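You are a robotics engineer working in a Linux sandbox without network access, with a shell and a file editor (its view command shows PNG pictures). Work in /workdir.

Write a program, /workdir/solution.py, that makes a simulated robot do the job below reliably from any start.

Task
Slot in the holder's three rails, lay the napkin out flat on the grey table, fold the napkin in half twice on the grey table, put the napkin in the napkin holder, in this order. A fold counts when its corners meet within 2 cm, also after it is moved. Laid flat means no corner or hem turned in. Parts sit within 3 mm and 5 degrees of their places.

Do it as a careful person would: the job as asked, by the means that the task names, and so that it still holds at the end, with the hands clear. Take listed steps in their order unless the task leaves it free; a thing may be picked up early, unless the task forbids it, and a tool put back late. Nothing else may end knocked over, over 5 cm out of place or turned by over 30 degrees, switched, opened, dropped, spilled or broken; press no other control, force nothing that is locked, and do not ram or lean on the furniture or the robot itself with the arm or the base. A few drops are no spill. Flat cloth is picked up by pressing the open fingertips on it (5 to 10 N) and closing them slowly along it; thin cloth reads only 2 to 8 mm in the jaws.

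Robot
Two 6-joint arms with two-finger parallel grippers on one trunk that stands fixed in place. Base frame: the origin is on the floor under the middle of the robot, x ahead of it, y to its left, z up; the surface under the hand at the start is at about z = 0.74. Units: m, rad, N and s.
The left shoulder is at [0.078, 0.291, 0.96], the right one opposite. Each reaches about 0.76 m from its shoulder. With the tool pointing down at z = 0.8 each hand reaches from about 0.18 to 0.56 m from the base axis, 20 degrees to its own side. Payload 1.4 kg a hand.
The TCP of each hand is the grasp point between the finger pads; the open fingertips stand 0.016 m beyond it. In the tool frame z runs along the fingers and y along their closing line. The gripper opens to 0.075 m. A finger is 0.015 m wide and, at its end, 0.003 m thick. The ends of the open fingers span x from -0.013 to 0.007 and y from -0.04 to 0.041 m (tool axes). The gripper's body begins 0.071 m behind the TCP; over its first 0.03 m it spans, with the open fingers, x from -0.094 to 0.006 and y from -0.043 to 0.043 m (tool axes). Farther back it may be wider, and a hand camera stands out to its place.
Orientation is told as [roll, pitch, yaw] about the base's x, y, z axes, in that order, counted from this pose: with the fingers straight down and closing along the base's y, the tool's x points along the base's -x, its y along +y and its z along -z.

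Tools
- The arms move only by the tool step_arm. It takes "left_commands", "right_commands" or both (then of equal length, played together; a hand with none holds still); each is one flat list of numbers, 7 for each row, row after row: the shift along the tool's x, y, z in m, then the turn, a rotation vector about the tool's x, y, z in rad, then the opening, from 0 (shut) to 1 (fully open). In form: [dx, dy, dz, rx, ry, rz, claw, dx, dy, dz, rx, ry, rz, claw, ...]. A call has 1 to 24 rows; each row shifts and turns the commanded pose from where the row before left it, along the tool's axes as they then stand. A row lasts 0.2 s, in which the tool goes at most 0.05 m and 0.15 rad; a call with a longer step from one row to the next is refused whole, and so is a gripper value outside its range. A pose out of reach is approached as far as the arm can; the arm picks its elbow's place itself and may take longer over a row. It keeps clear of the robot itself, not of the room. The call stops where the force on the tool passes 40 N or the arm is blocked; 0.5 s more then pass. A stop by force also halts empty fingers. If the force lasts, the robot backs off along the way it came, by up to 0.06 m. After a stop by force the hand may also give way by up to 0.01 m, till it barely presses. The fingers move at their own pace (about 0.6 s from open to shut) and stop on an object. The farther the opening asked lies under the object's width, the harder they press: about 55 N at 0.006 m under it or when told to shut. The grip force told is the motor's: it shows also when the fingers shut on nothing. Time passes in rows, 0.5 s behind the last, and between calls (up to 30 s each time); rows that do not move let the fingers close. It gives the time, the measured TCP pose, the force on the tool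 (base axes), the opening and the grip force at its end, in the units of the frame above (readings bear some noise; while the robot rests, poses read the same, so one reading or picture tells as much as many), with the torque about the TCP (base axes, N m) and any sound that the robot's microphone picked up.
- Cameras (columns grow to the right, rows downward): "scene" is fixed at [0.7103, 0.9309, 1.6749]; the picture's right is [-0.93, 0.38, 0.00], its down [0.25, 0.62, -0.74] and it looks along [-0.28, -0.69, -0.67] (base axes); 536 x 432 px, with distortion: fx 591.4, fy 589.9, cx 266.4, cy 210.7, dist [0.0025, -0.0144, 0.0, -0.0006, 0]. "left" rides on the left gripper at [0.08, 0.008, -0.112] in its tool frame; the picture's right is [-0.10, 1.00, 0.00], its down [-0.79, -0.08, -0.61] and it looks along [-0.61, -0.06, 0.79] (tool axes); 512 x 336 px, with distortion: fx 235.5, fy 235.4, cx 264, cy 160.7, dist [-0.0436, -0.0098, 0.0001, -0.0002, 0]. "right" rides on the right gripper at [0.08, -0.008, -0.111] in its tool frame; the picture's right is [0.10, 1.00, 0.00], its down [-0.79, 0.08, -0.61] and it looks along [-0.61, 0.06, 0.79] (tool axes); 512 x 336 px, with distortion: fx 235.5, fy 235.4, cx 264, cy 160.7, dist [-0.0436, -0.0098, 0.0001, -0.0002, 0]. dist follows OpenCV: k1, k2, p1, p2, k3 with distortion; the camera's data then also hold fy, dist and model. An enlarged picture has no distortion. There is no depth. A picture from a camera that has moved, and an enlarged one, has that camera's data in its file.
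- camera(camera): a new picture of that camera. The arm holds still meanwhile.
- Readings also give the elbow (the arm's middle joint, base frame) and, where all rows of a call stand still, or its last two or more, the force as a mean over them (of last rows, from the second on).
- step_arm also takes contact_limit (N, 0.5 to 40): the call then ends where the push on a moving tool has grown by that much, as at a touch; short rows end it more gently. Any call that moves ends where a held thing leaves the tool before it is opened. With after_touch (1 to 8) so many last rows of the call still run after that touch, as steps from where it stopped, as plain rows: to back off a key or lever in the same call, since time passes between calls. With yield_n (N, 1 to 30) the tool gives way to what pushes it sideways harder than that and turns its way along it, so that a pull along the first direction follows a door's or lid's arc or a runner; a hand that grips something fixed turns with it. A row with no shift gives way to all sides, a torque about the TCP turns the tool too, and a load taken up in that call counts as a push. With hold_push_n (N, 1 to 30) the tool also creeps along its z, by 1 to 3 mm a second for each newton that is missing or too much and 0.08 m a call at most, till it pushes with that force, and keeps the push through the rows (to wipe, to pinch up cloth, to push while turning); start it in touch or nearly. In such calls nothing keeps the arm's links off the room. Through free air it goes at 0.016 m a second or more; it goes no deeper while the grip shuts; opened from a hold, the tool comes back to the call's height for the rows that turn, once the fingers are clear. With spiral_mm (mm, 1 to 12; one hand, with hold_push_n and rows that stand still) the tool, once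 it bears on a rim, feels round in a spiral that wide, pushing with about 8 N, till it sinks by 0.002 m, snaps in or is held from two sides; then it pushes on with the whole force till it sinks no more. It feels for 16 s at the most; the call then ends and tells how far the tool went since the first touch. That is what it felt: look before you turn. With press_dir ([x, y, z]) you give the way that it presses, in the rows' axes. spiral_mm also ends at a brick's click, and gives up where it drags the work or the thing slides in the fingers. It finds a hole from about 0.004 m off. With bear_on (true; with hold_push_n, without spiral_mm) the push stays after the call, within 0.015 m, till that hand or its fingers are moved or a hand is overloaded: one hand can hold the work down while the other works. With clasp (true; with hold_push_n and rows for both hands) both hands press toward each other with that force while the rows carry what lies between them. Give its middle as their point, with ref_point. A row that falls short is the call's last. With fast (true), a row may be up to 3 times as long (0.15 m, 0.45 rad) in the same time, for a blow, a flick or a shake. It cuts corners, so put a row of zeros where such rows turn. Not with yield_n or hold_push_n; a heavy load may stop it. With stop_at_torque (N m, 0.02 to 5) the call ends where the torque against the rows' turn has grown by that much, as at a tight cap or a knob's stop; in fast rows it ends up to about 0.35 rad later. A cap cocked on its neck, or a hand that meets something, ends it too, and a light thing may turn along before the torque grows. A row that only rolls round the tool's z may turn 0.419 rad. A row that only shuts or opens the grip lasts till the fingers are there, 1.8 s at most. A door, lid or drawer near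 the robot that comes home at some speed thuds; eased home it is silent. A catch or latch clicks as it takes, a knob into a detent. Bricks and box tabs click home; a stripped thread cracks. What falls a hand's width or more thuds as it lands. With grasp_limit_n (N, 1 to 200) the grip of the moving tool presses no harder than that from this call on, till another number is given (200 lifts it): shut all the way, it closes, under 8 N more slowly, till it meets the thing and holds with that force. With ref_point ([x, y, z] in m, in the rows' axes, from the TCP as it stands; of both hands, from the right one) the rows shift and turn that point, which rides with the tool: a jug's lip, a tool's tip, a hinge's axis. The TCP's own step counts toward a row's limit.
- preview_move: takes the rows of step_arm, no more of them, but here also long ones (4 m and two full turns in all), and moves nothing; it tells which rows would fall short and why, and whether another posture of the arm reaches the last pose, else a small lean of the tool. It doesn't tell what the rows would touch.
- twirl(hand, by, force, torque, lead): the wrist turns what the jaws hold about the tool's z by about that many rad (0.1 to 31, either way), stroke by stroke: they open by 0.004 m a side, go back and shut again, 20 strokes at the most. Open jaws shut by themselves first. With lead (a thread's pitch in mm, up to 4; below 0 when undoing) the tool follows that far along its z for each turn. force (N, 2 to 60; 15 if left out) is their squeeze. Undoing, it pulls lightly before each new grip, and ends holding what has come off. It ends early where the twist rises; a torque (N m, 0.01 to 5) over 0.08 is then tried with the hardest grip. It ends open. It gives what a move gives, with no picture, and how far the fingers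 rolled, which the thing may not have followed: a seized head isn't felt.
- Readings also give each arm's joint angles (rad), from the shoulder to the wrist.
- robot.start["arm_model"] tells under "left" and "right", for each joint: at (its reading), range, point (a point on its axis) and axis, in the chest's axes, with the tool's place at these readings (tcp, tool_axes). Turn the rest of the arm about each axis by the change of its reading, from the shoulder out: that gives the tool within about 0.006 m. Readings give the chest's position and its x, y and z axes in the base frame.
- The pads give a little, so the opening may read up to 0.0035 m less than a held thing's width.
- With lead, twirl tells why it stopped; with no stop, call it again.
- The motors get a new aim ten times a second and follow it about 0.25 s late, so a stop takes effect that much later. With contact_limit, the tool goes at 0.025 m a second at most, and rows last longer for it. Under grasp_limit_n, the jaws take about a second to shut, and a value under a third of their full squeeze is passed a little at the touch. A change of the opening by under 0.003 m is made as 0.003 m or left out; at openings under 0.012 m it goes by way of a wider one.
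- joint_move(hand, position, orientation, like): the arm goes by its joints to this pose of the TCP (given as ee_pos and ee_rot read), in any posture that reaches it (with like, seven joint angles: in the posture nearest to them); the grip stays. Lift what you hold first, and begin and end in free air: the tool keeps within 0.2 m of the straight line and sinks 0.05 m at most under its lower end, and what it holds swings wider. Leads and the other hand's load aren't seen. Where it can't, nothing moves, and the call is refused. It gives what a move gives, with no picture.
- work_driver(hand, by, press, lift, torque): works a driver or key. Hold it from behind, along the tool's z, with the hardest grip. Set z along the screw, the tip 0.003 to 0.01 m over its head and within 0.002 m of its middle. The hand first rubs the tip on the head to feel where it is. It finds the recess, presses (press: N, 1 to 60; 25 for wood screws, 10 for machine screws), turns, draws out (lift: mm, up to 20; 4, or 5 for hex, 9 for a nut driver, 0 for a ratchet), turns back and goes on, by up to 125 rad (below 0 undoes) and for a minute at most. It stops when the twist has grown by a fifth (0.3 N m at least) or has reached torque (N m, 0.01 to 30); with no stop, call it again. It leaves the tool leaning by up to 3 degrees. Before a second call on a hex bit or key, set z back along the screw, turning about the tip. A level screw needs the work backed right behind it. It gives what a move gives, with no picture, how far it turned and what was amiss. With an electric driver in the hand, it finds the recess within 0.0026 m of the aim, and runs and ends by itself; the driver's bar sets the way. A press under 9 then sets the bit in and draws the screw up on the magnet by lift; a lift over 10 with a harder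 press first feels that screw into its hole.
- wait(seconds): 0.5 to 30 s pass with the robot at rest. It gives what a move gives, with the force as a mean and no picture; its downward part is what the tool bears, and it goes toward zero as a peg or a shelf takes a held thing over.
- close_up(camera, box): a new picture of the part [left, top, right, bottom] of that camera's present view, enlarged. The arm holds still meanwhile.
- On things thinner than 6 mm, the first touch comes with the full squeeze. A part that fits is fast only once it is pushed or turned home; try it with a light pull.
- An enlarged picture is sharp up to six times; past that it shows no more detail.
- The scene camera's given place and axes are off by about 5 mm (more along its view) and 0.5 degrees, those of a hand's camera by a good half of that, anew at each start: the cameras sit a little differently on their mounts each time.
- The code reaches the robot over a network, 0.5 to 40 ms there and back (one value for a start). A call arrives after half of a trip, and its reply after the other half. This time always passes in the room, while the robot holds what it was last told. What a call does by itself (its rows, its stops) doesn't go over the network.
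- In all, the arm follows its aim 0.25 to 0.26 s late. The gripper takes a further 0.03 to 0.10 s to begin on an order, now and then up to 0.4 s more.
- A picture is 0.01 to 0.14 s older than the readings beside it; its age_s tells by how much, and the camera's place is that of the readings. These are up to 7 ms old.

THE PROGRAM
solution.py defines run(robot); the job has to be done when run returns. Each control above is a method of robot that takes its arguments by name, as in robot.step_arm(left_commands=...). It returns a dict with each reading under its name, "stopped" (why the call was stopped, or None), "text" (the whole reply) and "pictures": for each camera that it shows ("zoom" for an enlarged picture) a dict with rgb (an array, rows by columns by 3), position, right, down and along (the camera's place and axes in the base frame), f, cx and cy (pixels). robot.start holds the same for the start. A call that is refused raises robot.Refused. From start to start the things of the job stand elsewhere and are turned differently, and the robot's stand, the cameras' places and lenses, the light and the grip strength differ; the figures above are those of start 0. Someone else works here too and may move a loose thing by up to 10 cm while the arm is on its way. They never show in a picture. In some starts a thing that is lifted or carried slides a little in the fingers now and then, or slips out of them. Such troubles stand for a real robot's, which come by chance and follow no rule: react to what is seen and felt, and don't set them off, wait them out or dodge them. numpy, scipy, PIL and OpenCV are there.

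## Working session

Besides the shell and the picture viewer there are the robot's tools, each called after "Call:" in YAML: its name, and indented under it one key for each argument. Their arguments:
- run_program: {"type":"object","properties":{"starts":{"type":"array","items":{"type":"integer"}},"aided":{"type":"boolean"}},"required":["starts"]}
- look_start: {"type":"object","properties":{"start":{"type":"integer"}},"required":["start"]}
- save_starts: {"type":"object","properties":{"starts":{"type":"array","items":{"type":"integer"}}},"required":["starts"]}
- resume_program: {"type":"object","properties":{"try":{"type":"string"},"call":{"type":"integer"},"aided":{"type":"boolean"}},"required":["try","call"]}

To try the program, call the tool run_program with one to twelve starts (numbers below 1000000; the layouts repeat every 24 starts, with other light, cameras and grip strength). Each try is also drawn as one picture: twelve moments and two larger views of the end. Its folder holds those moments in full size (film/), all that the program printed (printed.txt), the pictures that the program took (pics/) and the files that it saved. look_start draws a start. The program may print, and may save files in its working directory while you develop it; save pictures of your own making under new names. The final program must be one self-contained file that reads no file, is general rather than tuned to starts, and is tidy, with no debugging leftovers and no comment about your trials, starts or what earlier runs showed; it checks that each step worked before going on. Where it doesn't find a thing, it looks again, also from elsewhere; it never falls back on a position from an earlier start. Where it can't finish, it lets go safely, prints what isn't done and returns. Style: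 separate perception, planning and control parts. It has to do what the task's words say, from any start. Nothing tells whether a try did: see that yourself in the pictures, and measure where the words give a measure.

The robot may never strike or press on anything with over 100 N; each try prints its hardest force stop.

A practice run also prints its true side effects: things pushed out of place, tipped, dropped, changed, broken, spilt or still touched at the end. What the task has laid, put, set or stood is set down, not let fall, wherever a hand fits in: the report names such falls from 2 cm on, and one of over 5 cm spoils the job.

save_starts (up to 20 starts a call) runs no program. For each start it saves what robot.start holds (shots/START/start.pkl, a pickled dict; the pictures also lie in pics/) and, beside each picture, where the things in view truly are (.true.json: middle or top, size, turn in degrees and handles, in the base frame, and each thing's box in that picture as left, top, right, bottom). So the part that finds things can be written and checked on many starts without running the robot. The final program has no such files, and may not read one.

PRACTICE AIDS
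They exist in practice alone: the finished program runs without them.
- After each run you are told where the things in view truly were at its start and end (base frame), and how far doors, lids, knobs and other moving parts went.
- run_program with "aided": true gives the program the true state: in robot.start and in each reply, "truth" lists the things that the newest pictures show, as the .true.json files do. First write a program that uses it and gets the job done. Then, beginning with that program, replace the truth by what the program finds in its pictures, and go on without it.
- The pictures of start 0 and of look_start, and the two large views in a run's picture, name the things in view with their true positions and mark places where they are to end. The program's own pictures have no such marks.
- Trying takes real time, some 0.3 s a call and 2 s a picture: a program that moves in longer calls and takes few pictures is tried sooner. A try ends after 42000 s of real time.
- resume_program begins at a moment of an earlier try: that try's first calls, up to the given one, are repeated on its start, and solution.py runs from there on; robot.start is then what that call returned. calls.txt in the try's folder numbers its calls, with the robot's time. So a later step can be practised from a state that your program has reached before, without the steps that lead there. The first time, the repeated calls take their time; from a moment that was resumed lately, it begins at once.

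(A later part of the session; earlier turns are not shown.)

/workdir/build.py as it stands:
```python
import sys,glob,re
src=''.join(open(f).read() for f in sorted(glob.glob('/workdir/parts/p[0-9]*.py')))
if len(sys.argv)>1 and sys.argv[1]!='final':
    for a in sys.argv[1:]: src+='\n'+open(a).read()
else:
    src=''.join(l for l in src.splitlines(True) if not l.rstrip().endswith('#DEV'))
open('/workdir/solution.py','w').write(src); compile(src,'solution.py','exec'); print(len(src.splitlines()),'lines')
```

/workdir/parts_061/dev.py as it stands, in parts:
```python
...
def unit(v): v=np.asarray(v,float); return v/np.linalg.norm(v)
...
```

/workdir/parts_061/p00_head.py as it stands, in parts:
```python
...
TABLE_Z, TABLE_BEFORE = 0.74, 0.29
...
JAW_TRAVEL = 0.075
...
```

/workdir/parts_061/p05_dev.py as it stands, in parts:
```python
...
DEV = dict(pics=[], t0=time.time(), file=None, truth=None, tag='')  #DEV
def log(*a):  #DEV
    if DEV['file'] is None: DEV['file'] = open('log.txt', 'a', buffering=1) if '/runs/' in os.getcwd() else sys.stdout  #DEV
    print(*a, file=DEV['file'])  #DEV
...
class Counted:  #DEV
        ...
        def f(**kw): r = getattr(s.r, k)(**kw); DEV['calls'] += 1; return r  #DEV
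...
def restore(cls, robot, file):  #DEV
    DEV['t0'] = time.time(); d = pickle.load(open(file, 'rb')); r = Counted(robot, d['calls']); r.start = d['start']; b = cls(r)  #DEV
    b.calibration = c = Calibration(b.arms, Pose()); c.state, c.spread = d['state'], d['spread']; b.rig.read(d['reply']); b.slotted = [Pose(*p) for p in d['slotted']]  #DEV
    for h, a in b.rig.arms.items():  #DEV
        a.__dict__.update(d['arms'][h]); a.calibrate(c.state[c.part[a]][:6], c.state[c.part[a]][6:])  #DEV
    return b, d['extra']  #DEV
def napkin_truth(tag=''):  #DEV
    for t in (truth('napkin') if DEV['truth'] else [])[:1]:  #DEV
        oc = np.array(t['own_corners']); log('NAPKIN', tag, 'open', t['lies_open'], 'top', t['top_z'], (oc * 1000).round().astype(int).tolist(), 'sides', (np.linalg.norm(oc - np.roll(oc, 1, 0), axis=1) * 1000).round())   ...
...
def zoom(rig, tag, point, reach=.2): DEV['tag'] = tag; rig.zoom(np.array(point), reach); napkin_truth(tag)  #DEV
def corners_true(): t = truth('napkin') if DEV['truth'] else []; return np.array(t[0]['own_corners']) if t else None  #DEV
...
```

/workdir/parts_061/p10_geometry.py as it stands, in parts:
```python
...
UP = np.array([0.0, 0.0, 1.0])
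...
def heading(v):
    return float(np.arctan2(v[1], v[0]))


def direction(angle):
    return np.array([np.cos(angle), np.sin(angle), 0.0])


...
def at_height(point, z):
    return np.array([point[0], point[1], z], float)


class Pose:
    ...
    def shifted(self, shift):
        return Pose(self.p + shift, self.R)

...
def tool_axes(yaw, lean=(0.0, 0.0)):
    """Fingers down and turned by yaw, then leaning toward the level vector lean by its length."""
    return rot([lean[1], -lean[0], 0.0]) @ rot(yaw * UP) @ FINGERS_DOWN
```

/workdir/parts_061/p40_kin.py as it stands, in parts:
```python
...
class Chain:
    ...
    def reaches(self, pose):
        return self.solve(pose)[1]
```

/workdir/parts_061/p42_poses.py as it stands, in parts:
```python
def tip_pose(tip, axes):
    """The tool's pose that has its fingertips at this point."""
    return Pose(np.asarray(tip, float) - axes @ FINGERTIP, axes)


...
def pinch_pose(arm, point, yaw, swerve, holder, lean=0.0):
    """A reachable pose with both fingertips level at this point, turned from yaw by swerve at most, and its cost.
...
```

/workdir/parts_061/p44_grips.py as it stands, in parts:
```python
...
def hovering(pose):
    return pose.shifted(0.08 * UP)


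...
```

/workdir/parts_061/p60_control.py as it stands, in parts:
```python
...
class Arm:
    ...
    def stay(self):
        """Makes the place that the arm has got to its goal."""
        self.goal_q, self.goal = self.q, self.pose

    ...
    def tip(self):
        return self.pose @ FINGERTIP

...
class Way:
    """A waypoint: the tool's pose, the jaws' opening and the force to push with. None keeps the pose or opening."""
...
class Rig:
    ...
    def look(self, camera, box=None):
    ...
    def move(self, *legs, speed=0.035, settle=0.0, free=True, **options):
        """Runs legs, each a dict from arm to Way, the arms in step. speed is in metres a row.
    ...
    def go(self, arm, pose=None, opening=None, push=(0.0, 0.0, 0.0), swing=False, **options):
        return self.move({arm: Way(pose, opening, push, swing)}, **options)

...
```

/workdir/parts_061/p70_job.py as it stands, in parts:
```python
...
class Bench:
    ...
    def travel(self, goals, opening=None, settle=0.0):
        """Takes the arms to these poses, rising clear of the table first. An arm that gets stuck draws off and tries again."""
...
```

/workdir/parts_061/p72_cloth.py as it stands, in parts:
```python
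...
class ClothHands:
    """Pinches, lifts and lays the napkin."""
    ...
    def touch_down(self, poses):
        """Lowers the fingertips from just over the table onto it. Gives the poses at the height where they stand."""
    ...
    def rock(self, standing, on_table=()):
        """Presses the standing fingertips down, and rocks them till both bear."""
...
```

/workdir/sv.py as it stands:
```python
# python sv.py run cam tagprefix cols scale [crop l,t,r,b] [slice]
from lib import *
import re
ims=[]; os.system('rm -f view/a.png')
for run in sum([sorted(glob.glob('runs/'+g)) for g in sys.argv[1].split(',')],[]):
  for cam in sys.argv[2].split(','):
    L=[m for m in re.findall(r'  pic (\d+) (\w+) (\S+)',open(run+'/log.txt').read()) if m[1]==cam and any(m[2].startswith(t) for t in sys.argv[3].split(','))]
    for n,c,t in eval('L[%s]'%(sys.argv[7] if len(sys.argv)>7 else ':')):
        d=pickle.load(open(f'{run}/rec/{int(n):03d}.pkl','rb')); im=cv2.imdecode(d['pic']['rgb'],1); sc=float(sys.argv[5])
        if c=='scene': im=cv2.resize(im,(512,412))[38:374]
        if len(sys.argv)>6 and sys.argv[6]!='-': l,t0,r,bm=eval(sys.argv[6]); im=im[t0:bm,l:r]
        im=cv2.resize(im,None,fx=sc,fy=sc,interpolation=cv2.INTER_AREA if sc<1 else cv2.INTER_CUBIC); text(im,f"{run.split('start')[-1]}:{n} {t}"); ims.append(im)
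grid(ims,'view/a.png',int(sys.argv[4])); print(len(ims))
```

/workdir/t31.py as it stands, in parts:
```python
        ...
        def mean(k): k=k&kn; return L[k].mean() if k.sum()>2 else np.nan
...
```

```bash
cd /workdir; cut -c1-210 runs/062_start104/log.txt | grep -v '  pic' | sed 's/real=[0-9]* //; s/lag=\[[^]]*\]//' | tail -32; python sv.py 062_start104 left,right pressed,arched,before,in,shut,lifted,down,out 4 0.95
```

```text
    t=408.2 r n=8 tip=[ 381.9 -334.5  817.9] miss=[2.6 1.2 2.1] rot=[-0.1 -0.9 -0.1]  F=[0.4, -1.0, 3.0] w=0.0739 gf=0.0 
AIM [ 7.2655 -4.7069  1.    ]
    t=410.2 r n=4 tip=[ 389.5 -340.5  752.3] miss=[2.3 2.5 2.7] rot=[ 0.2 -0.6 -0.1]  F=[-1.5, 0.4, 2.4] w=0.0588 gf=0.0 
    t=410.9 r n=1 tip=[ 388.6 -339.4  751.6] miss=[3.1 1.3 3.4] rot=[-0.  -0.3  0.1]  F=[3.9, -0.8, -2.6] w=0.0588 gf=0.0 
    t=411.7 r n=1 tip=[ 390.9 -337.8  754.2] miss=[ 0.8 -0.2  0.8] rot=[-0.1 -0.1  0.3]  F=[0.5, -0.4, -3.2] w=0.0588 gf=0.1 
    t=413.2 r n=5 tip=[ 386.9 -337.7  737.9] miss=[ 4.9 -0.3 -3.9] rot=[-0.1 -0.7  0.4]  F=[-2.5, -0.7, 7.4] w=0.0588 gf=0.1 
    t=415.2 r n=7 tip=[ 387.5 -337.7  737.8] miss=[-0.6 -0.   0.1] rot=[-0.4  0.3  0.1]  F=[-4.1, 0.9, 8.1] w=0.0588 gf=0.0 
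  pressed right [ 0.6  0.  -0.1] tilt -0.0
Z 0.7376476425262404
NAPKIN pressed open 0.51 top 0.746 [[576, -81, 741], [409, -366, 740], [409, -368, 741], [579, -85, 741]] sides [  5. 330.   2. 330.]
    t=417.6 r n=6 tip=[ 379.1 -331.   738.2] miss=[-4.6  1.  -0.5] rot=[-0.5  1.1  0.4]  F=[4.9, -2.9, 4.1] w=0.0297 gf=0.0 
NAPKIN arched open 0.5 top 0.759 [[576, -81, 741], [387, -353, 740], [386, -355, 741], [579, -85, 741]] sides [  5. 331.   2. 332.]
    t=419.6 r n=7 tip=[ 379.3 -329.   797.7] miss=[-0.2 -1.9  0.2] rot=[-0.4  0.3  0.3]  F=[0.3, -0.4, -3.3] w=0.0487 gf=0.0 
    t=423.4 r n=16 tip=[ 354.6 -365.9  798. ] miss=[ 3.7 -0.1  3.2] rot=[-0.1 -0.7 -0.1]  F=[-0.3, -0.1, 1.9] w=0.0487 gf=0.1 
    t=424.8 r n=4 tip=[ 362.7 -352.4  767.1] miss=[ 3.2 -0.7  2.1] rot=[-0.4 -0.7  0.1]  F=[-0.9, -0.2, 2.4] w=0.0487 gf=0.0 
    t=425.6 r n=1 tip=[ 365.8 -353.7  767.5] miss=[0.1 0.6 1.7] rot=[-0.2 -0.2  0.1]  F=[-0.9, -1.3, -3.2] w=0.0487 gf=0.0 
NAPKIN before open 0.51 top 0.751 [[576, -81, 741], [408, -363, 741], [405, -365, 741], [579, -85, 741]] sides [  5. 328.   4. 330.]
    t=427.3 r n=5 tip=[ 387.4 -312.3  763.5] miss=[ 2.5 -0.4  2.7] rot=[-0.1 -0.5  0.2]  F=[1.2, -4.4, -3.8] w=0.0487 gf=0.0 
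    t=428.0 r n=1 tip=[ 392.  -314.3  766.2] miss=[-2.1  1.6 -0. ] rot=[ 0.4  0.5 -0.1]  F=[-0.6, 0.1, -3.5] w=0.0487 gf=0.0 
    t=428.8 r n=1 tip=[ 388.3 -312.   766.6] miss=[ 1.6 -0.7 -0.4] rot=[-0.1 -0.2  0.1]  F=[2.0, -3.3, -4.2] w=0.0487 gf=0.1 
NAPKIN in open 0.51 top 0.751 [[576, -81, 741], [408, -363, 741], [405, -365, 741], [579, -85, 741]] sides [  5. 328.   4. 330.]
    t=431.0 r n=8 tip=[ 383.2 -326.8  752.3] miss=[-0.2  2.5  1.9] rot=[ 0.2  0.1 -0.1]  F=[-2.3, 4.0, 3.0] w=0.0 gf=45.7 
NAPKIN shut open 0.51 top 0.751 [[576, -81, 741], [408, -363, 741], [405, -365, 741], [579, -85, 741]] sides [  5. 328.   4. 330.]
    t=432.9 r n=6 tip=[ 388.9 -306.1  822.2] miss=[ 4.3 -1.   2. ] rot=[-0.6 -0.9  0. ]  F=[2.5, -2.5, -3.5] w=0.0 gf=46.2 
NAPKIN lifted open 0.51 top 0.751 [[576, -81, 741], [408, -363, 741], [405, -365, 741], [579, -85, 741]] sides [  5. 328.   4. 330.]
    t=435.0 r n=7 tip=[ 396.1 -335.7  742.1] miss=[-1.2  2.1  2.1] rot=[ 0.3  0.6 -0.2]  F=[-2.1, 3.5, 3.2] w=0.0 gf=46.2 
    t=435.8 r n=1 tip=[ 391.7 -331.9  741. ] miss=[ 3.2 -1.8  3.2] rot=[-0.3 -0.5  0.3]  F=[1.6, -2.4, -4.0] w=0.0 gf=45.7 
    t=436.6 r n=1 tip=[ 395.9 -335.   742.8] miss=[-1.   1.3  1.3] rot=[0.1 0.1 0.1]  F=[0.5, -0.4, -3.3] w=0.0 gf=45.7 
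    t=437.3 r n=1 tip=[ 394.2 -334.1  745.8] miss=[ 0.7  0.4 -1.6] rot=[0.1 0.2 0. ]  F=[1.3, -2.7, -4.4] w=0.0 gf=46.1 
NAPKIN down open 0.51 top 0.749 [[576, -81, 741], [410, -364, 741], [408, -367, 741], [579, -85, 741]] sides [  5. 328.   4. 330.]
    t=439.8 r n=9 tip=[ 378.8 -365.4  751.8] miss=[-1.6  2.   0.8] rot=[-0.2  0.4 -0.1]  F=[-1.2, 4.2, 2.6] w=0.0202 gf=0.1 
NAPKIN out open 0.52 top 0.748 [[576, -81, 741], [410, -364, 741], [409, -367, 741], [579, -85, 741]] sides [  5. 328.   3. 329.]
16
```

View /workdir/view/a.png

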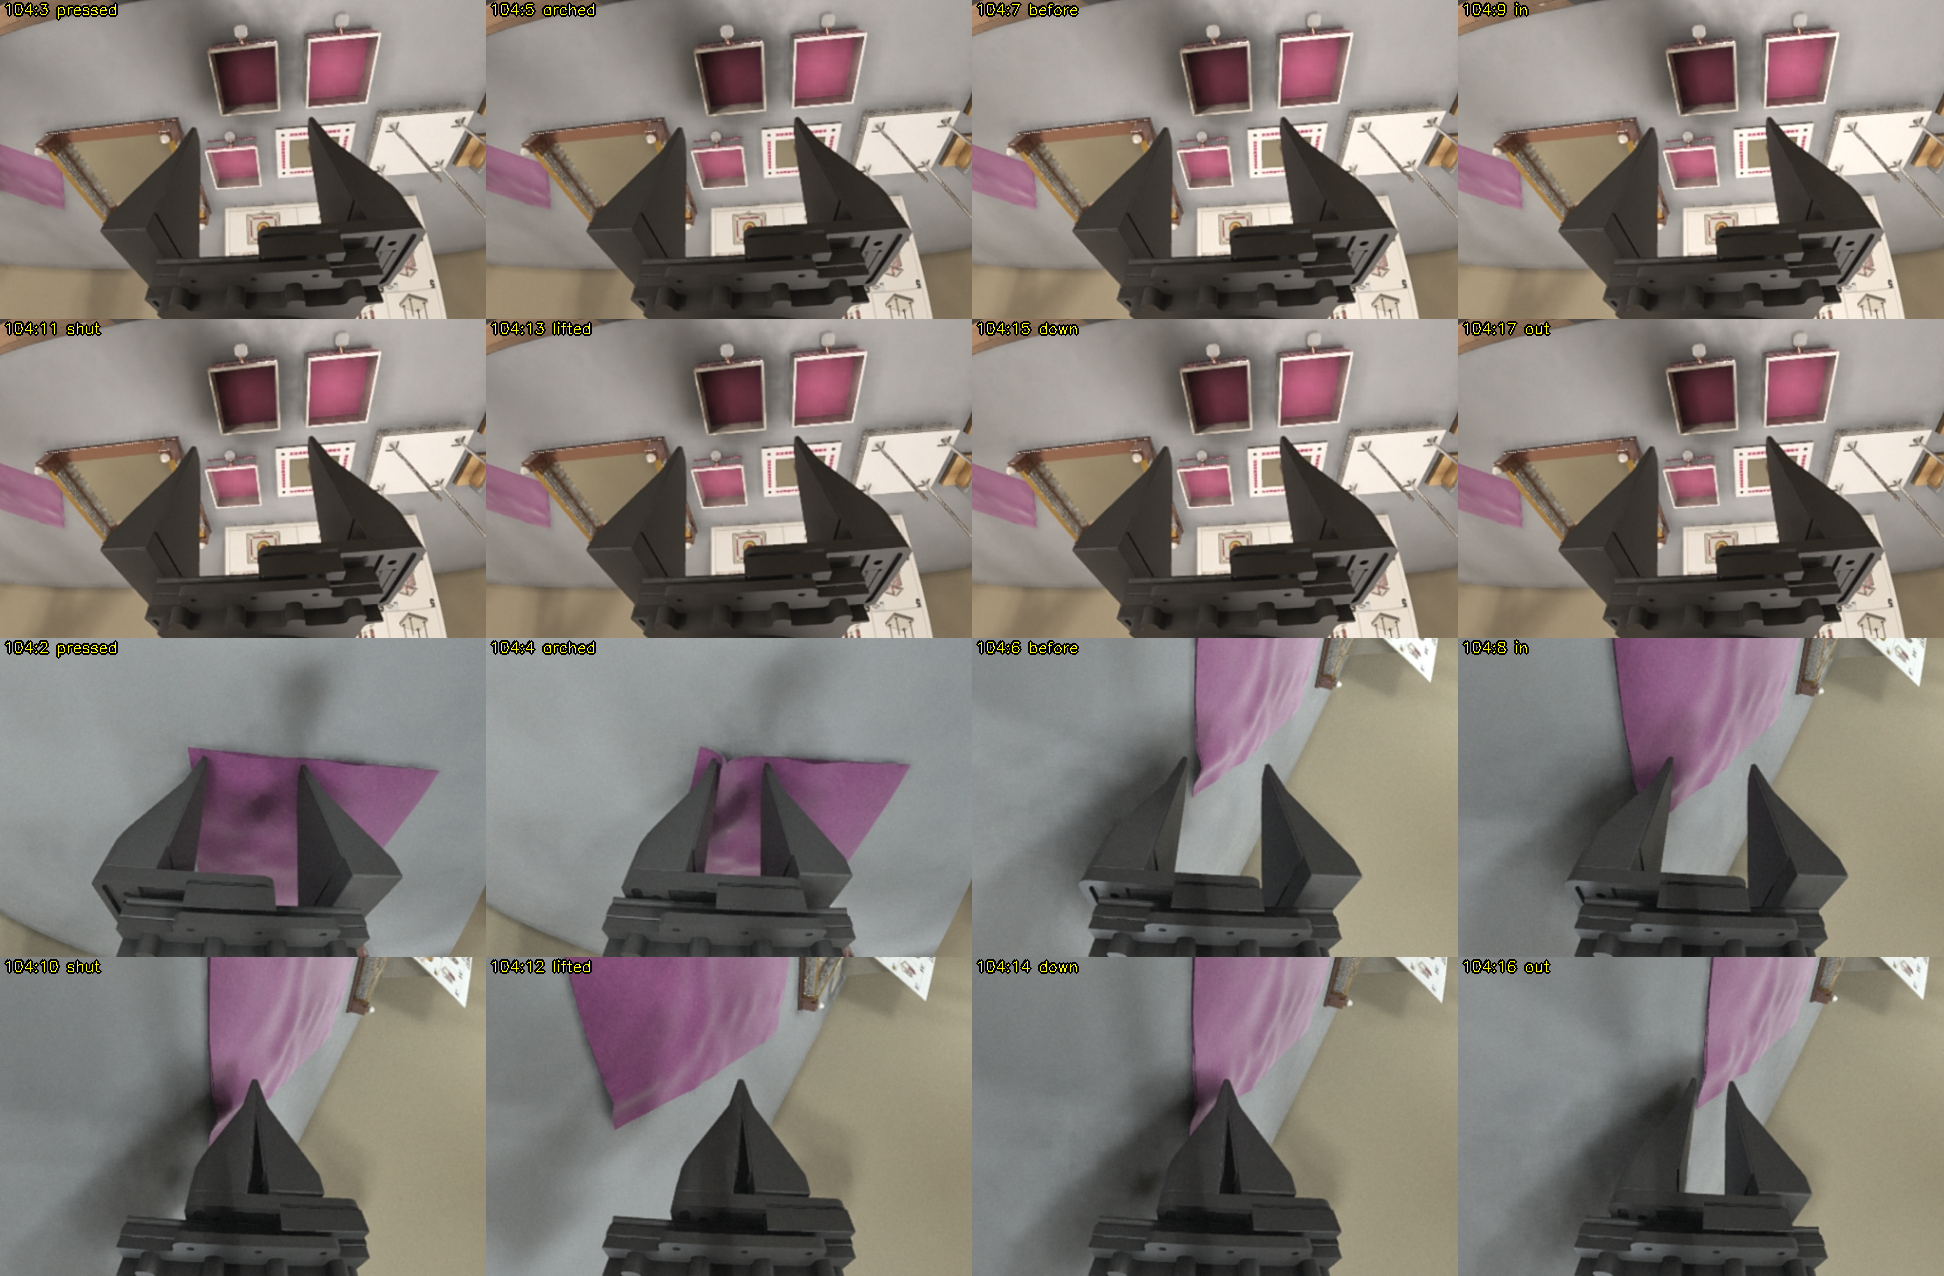

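```bash
cd /workdir && cat > expc.py <<'E'
def scoop_axes(psi,th,side): return tool_axes(psi+side*np.pi/2,th*direction(psi))
def low_pose(low,axes,opening):
    up=axes[:,1]*np.sign(axes[2,1]); return tip_pose(low+(opening/2+0.003)*up,axes)
def guarded(f):
    def run(robot):
        try: f(robot)
        except KeyboardInterrupt: log('watchdog')
        except Exception:
            import traceback; log('ERROR',traceback.format_exc())
    return run
E
cat > exp.py <<'E'
@guarded
def run(robot):
    DEV['limit']=600
    b,extra=restore(Bench,robot,'/workdir/runs/050_start104/ck_fold1_277.pkl'); rig=b.rig; H=ClothHands(b); arm=rig.right
    zoom(rig,'z-0',[.42,-.14,.74]); c=corners_true(); c=c[np.argsort(c[:,1])]; C=at_height(c[:2].mean(0),TABLE_Z)+[.007,-.005,0]; long=unit(at_height(c[2:].mean(0)-c[:2].mean(0),0)); short=np.cross(UP,long)
    def shot(t): DEV['tag']=t; rig.look(arm.name); napkin_truth(t)
    for name,edge,inward,along,psi,th in (('a',C+.11*long,short,long,2.0,.8),('b',C+.22*long+.162*short,-short,-long,heading(-short),1.0)):
        op,shut=.074,.012
        pose=next(p for p in (pinch_pose(arm,edge+.016*inward,heading(s*inward),0.0,b.holder)[0] for s in (1,-1)) if p)
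        b.travel({arm:hovering(pose)},JAW_TRAVEL)
        rig.go(arm,pose.shifted(.015*UP),op,speed=.025,settle=.002)
        H.rock(H.touch_down({arm:pose})); z=arm.tip[2]; log('Z',z); shot(name+'pressed')
        rig.move({arm:Way(arm.goal,shut,-7*UP)},{arm:Way(push=-6.5*UP)},speed=.008,free=False); shot(name+'arched')
        mouth=at_height(arm.tip-.016*inward,z); arm.stay()
        rig.move({arm:Way(arm.goal.shifted(.006*UP))},{arm:Way(arm.goal.shifted(.012*UP),.04)},{arm:Way(arm.goal.shifted(.07*UP),.05)},speed=.012); shot(name+'left')
        ax=next(a for a in (scoop_axes(psi,t,s) for t in (th,th-.15,th-.3) for s in (1,-1)) if arm.chain.reaches(low_pose(mouth-.03*inward,a,.05)))
        b.travel({arm:low_pose(mouth-.04*inward+.06*UP,ax,.05)})
        rig.go(arm,low_pose(mouth-.025*inward+.008*UP,ax,.05),speed=.015,settle=.002); shot(name+'before')
        rig.go(arm,low_pose(mouth+.02*inward+.004*UP,ax,.05),speed=.012,settle=.002); shot(name+'in')
        rig.go(arm,arm.goal.shifted(-.075*along),speed=.012); shot(name+'slid')
        rig.move({arm:Way(low_pose(mouth+.02*inward+.008*UP-.075*along,ax,0),0.0)},{arm:Way()},{arm:Way()},speed=.009); p=arm.goal
        rig.go(arm,arm.goal.shifted(.06*UP+.02*inward+.02*along),speed=.015); shot(name+'lifted')
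        rig.go(arm,p,speed=.015)
        rig.move({arm:Way(p.shifted(.005*UP),.02)},{arm:Way(p.shifted(.005*UP-.04*inward))},speed=.009); shot(name+'out')
E
python build.py expc.py exp.py; cat > tl.sh <<'E'
cut -c1-260 runs/$1/log.txt | grep -v '  pic' | sed 's/real=[0-9]* //; s/lag=\[[^]]*\]//; s/rot=\[[^]]*\]//; s/F=\[[^]]*\]//; s/  */ /g'
E
```

```text
2488 lines
```

Call:
resume_program:
  try: "050_start104"
  call: 277
  aided: true

```text
start 104: the program ran to its end; ended at 477 s after 51 calls; force stops 0; side effects: nh base is still touched; nh left is still touched; picture: runs/063_start104/film.png
truly, at the start (base frame, m): rhinestone rail middle [0.228, 0.154, 0.752], turned -89.0 degrees; rhinestone rail middle [0.267, 0.079, 0.752], turned -87.0 degrees; rhinestone rail middle [0.306, 0.007, 0.752], turned -88.0 degrees; napkin middle [0.447, -0.193, 0.756], its own corners [[0.462, -0.139, 0.741], [0.539, -0.176, 0.741], [0.497, -0.276, 0.741], [0.325, -0.155, 0.741]], 33% lying open; grey table top [0.545, -0.12, 0.74], turned -90.0 degrees; napkin holder top [0.49, 0.155, 0.748], turned -90.0 degrees; napkin holder middle [0.49, 0.155, 0.766], turned -90.0 degrees; little drawer middle [0.449, 0.365, 0.755], turned -90.0 degrees; little drawer middle [0.294, 0.405, 0.755], turned -90.0 degrees
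truly, at the end (base frame, m): rhinestone rail middle [0.46, 0.051, 0.76], turned -6.0 degrees; rhinestone rail middle [0.484, 0.279, 0.76], turned -6.0 degrees; rhinestone rail middle [0.587, 0.152, 0.76], turned -96.0 degrees; napkin middle [0.432, -0.167, 0.742], its own corners [[0.601, -0.125, 0.741], [0.346, -0.323, 0.741], [0.344, -0.321, 0.742], [0.602, -0.131, 0.741]], 49% lying open; grey table top [0.545, -0.12, 0.74], turned -90.0 degrees; napkin holder top [0.472, 0.165, 0.748], turned -96.0 degrees; little drawer middle [0.294, 0.405, 0.755], turned -90.0 degrees; napkin holder middle [0.472, 0.165, 0.766], turned -96.0 degrees; little drawer middle [0.449, 0.365, 0.755], turned -90.0 degrees; chest leaflet middle [0.694, 0.53, 0.873], turned -90.0 degrees
```

```bash
cd /workdir; sh tl.sh 063_start104 | grep 'NAPKIN\|ERROR\|TEXT\|gf=[1-9]\|Error\|UNREA'; python sv.py 063_start104 right a,b 4 0.95
```

```text
NAPKIN z-0 open 0.51 top 0.747 [[576, -81, 741], [409, -365, 742], [409, -368, 743], [579, -85, 741]] sides [ 5. 329. 3. 330.]
NAPKIN apressed open 0.52 top 0.747 [[576, -81, 741], [409, -365, 742], [409, -368, 743], [579, -85, 741]] sides [ 5. 329. 3. 330.]
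 t=416.8 r n=9 tip=[ 457.6 -272.2 736.9] miss=[-0.6 1. -0.1] w=0.0137 gf=15.6 
NAPKIN aarched open 0.47 top 0.758 [[579, -106, 741], [442, -343, 743], [442, -346, 744], [582, -112, 741]] sides [ 7. 274. 3. 273.]
NAPKIN aleft open 0.49 top 0.76 [[579, -106, 741], [430, -354, 741], [430, -356, 742], [582, -112, 741]] sides [ 7. 289. 2. 287.]
NAPKIN abefore open 0.49 top 0.76 [[579, -106, 741], [430, -354, 741], [430, -356, 742], [582, -112, 741]] sides [ 7. 289. 2. 287.]
NAPKIN ain open 0.48 top 0.763 [[578, -108, 741], [419, -345, 741], [420, -346, 742], [580, -114, 741]] sides [ 6. 285. 2. 282.]
NAPKIN aslid open 0.51 top 0.753 [[577, -126, 741], [366, -382, 741], [365, -381, 742], [579, -133, 741]] sides [ 7. 332. 2. 328.]
 t=431.8 r n=8 tip=[ 415.1 -333.6 746.2] miss=[-1.1 1.5 0.2] w=0.0 gf=46.0 
 t=433.6 r n=6 tip=[ 404.7 -305.7 803.6] miss=[2.3 1. 2.8] w=0.0 gf=46.1 
NAPKIN alifted open 0.51 top 0.752 [[577, -126, 741], [367, -382, 741], [365, -381, 742], [579, -133, 741]] sides [ 7. 331. 2. 328.]
 t=435.4 r n=6 tip=[ 415.3 -333.6 746. ] miss=[-1.3 1.5 0.4] w=0.0 gf=45.7 
NAPKIN aout open 0.51 top 0.752 [[577, -126, 741], [367, -382, 741], [365, -381, 742], [579, -133, 741]] sides [ 7. 331. 2. 328.]
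NAPKIN bpressed open 0.51 top 0.752 [[577, -126, 741], [367, -382, 741], [365, -381, 742], [579, -133, 741]] sides [ 7. 331. 2. 328.]
 t=453.7 r n=9 tip=[ 401.3 -109.7 737.1] miss=[ 0.6 -0.4 0.1] w=0.0104 gf=1.2 
NAPKIN barched open 0.48 top 0.761 [[575, -112, 741], [359, -352, 741], [356, -351, 742], [577, -118, 741]] sides [ 6. 323. 3. 321.]
NAPKIN bleft open 0.49 top 0.758 [[576, -113, 741], [357, -356, 741], [355, -355, 742], [578, -119, 741]] sides [ 6. 327. 2. 325.]
NAPKIN bbefore open 0.49 top 0.758 [[576, -113, 741], [357, -356, 741], [355, -355, 742], [578, -119, 741]] sides [ 6. 327. 2. 325.]
NAPKIN bin open 0.49 top 0.758 [[586, -119, 741], [355, -356, 741], [353, -355, 742], [588, -125, 741]] sides [ 6. 331. 2. 329.]
NAPKIN bslid open 0.49 top 0.761 [[601, -125, 741], [346, -323, 741], [344, -321, 742], [602, -131, 741]] sides [ 6. 323. 3. 320.]
 t=470.7 r n=8 tip=[449.9 -55. 760. ] miss=[ -5.5 6.7 -12. ] w=0.0 gf=44.1 
 t=472.5 r n=6 tip=[453.2 -75.8 807.6] miss=[-1.8 0.2 0.5] w=0.0 gf=44.9 
NAPKIN blifted open 0.49 top 0.761 [[601, -125, 741], [346, -323, 741], [344, -321, 742], [602, -131, 741]] sides [ 6. 323. 3. 320.]
 t=474.3 r n=6 tip=[450.8 -51.4 760.4] miss=[ -6.4 3.1 -12.4] w=0.0 gf=43.5 
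NAPKIN bout open 0.49 top 0.761 [[601, -125, 741], [346, -323, 741], [344, -321, 742], [602, -131, 741]] sides [ 6. 323. 3. 320.]
16
```

View /workdir/view/a.png

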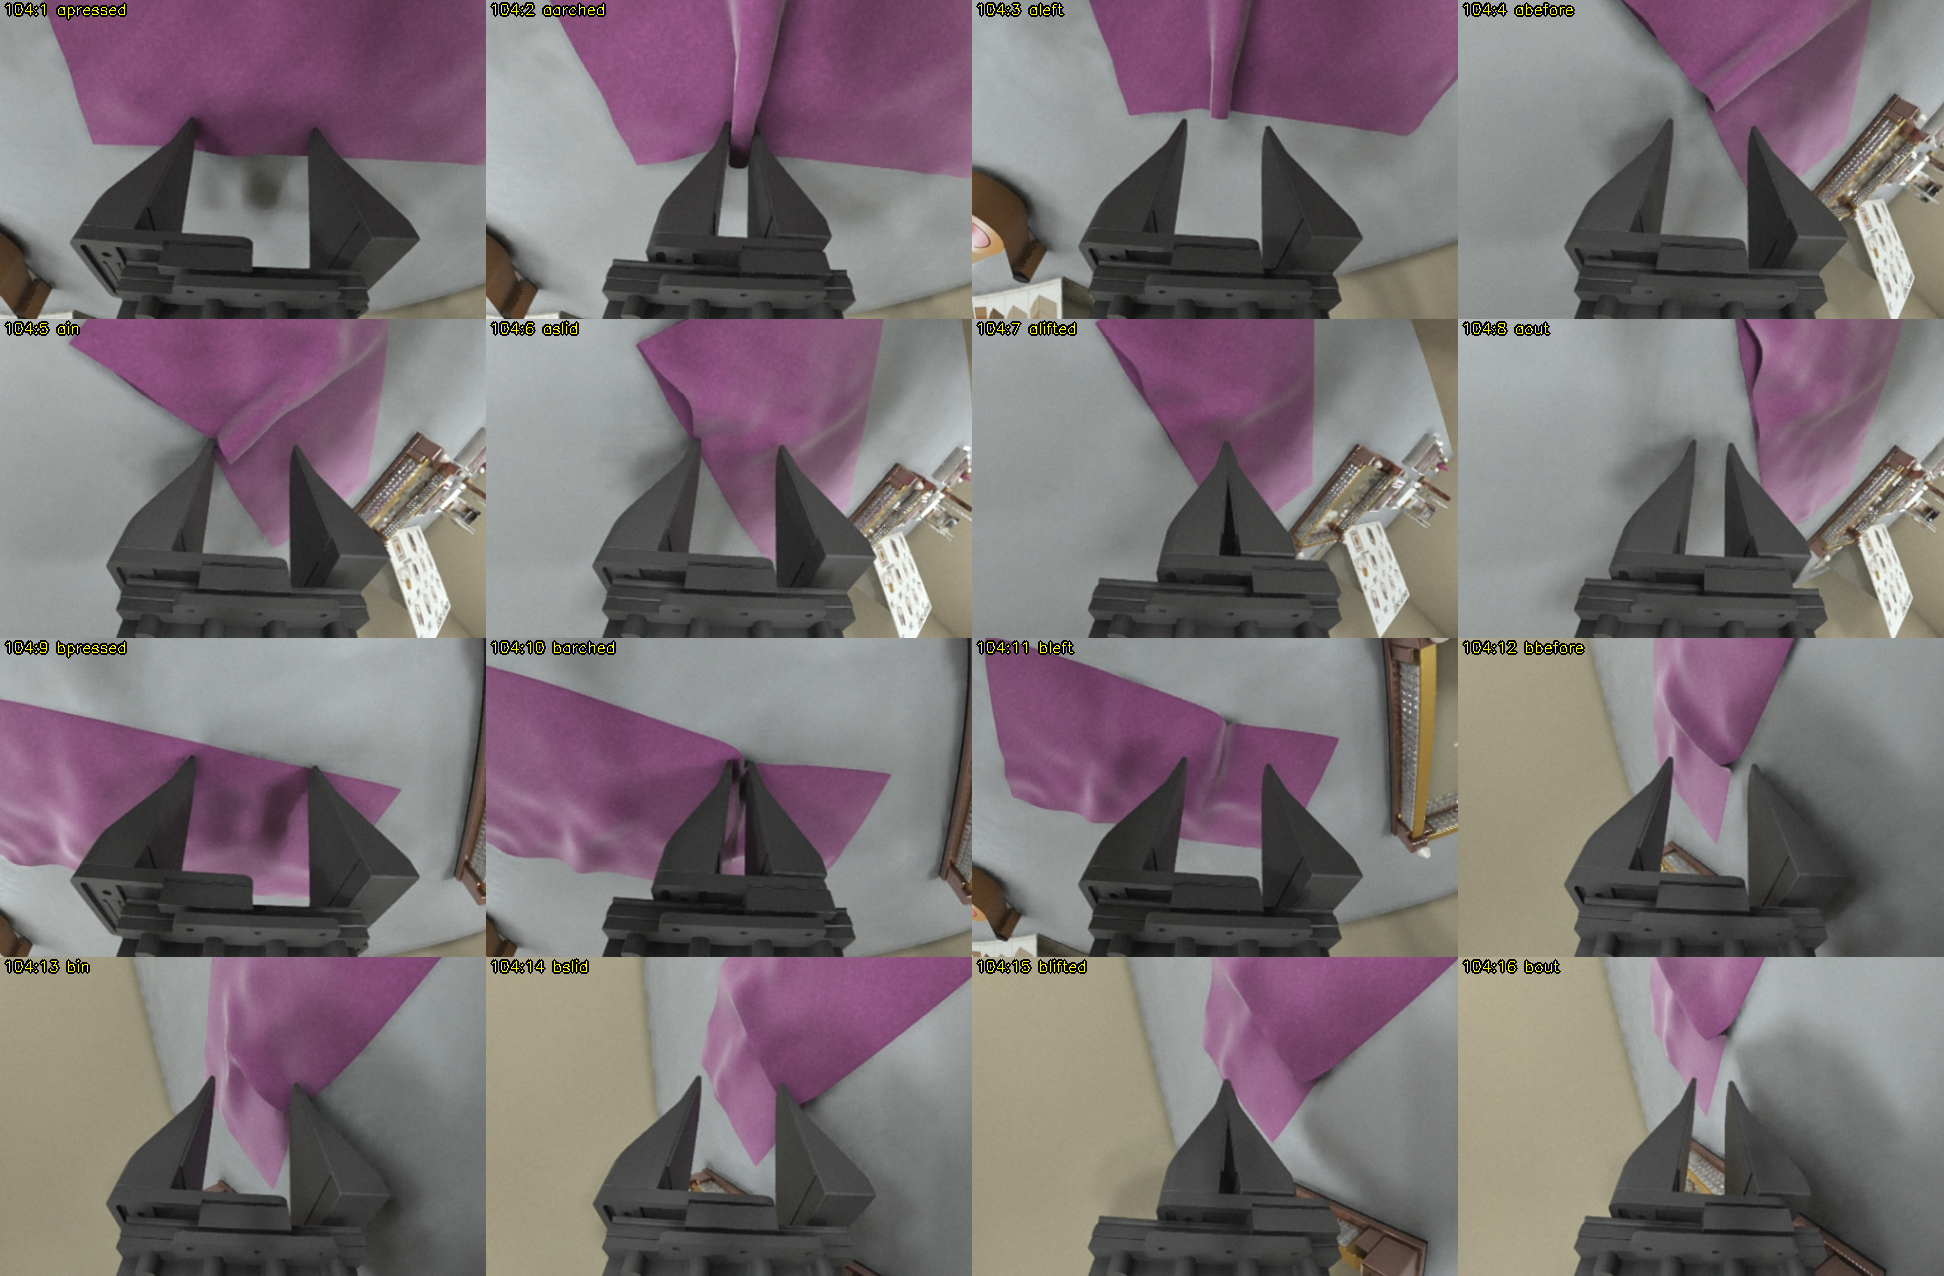

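```bash
cd /workdir && grep -H 'FOLD2\|PUT xy' runs/0[3-6]*/log.txt | cut -c1-100
```

```text
runs/044_start1038/log.txt:FOLD2 xy gaps [16. 35. 38. 40. 47. 49.]
runs/044_start1038/log.txt:PUT xy gaps [15. 17. 22. 25. 38. 38.]
runs/044_start79/log.txt:FOLD2 xy gaps [ 6. 18. 21. 65. 67. 71.]
runs/044_start79/log.txt:PUT xy gaps [ 7. 16. 22. 68. 70. 70.]
runs/050_start101/log.txt:FOLD2 xy gaps [ 4. 10. 12. 15. 16. 26.]
runs/050_start101/log.txt:PUT xy gaps [11. 15. 15. 54. 54. 64.]
runs/050_start104/log.txt:FOLD2 xy gaps [14. 22. 26. 37. 46. 59.]
runs/050_start105/log.txt:FOLD2 xy gaps [21. 34. 39. 42. 68. 80.]
runs/061_start114/log.txt:FOLD2 xy gaps [ 23.  23.  62.  79.  82. 100.]
runs/061_start116/log.txt:FOLD2 xy gaps [ 4. 14. 18. 58. 68. 73.]
runs/061_start118/log.txt:FOLD2 xy gaps [ 7. 32. 37. 39. 66. 69.]
runs/061_start122/log.txt:FOLD2 xy gaps [18. 25. 44. 48. 69. 86.]
runs/061_start123/log.txt:FOLD2 xy gaps [ 6.  9. 12. 30. 34. 40.]
```

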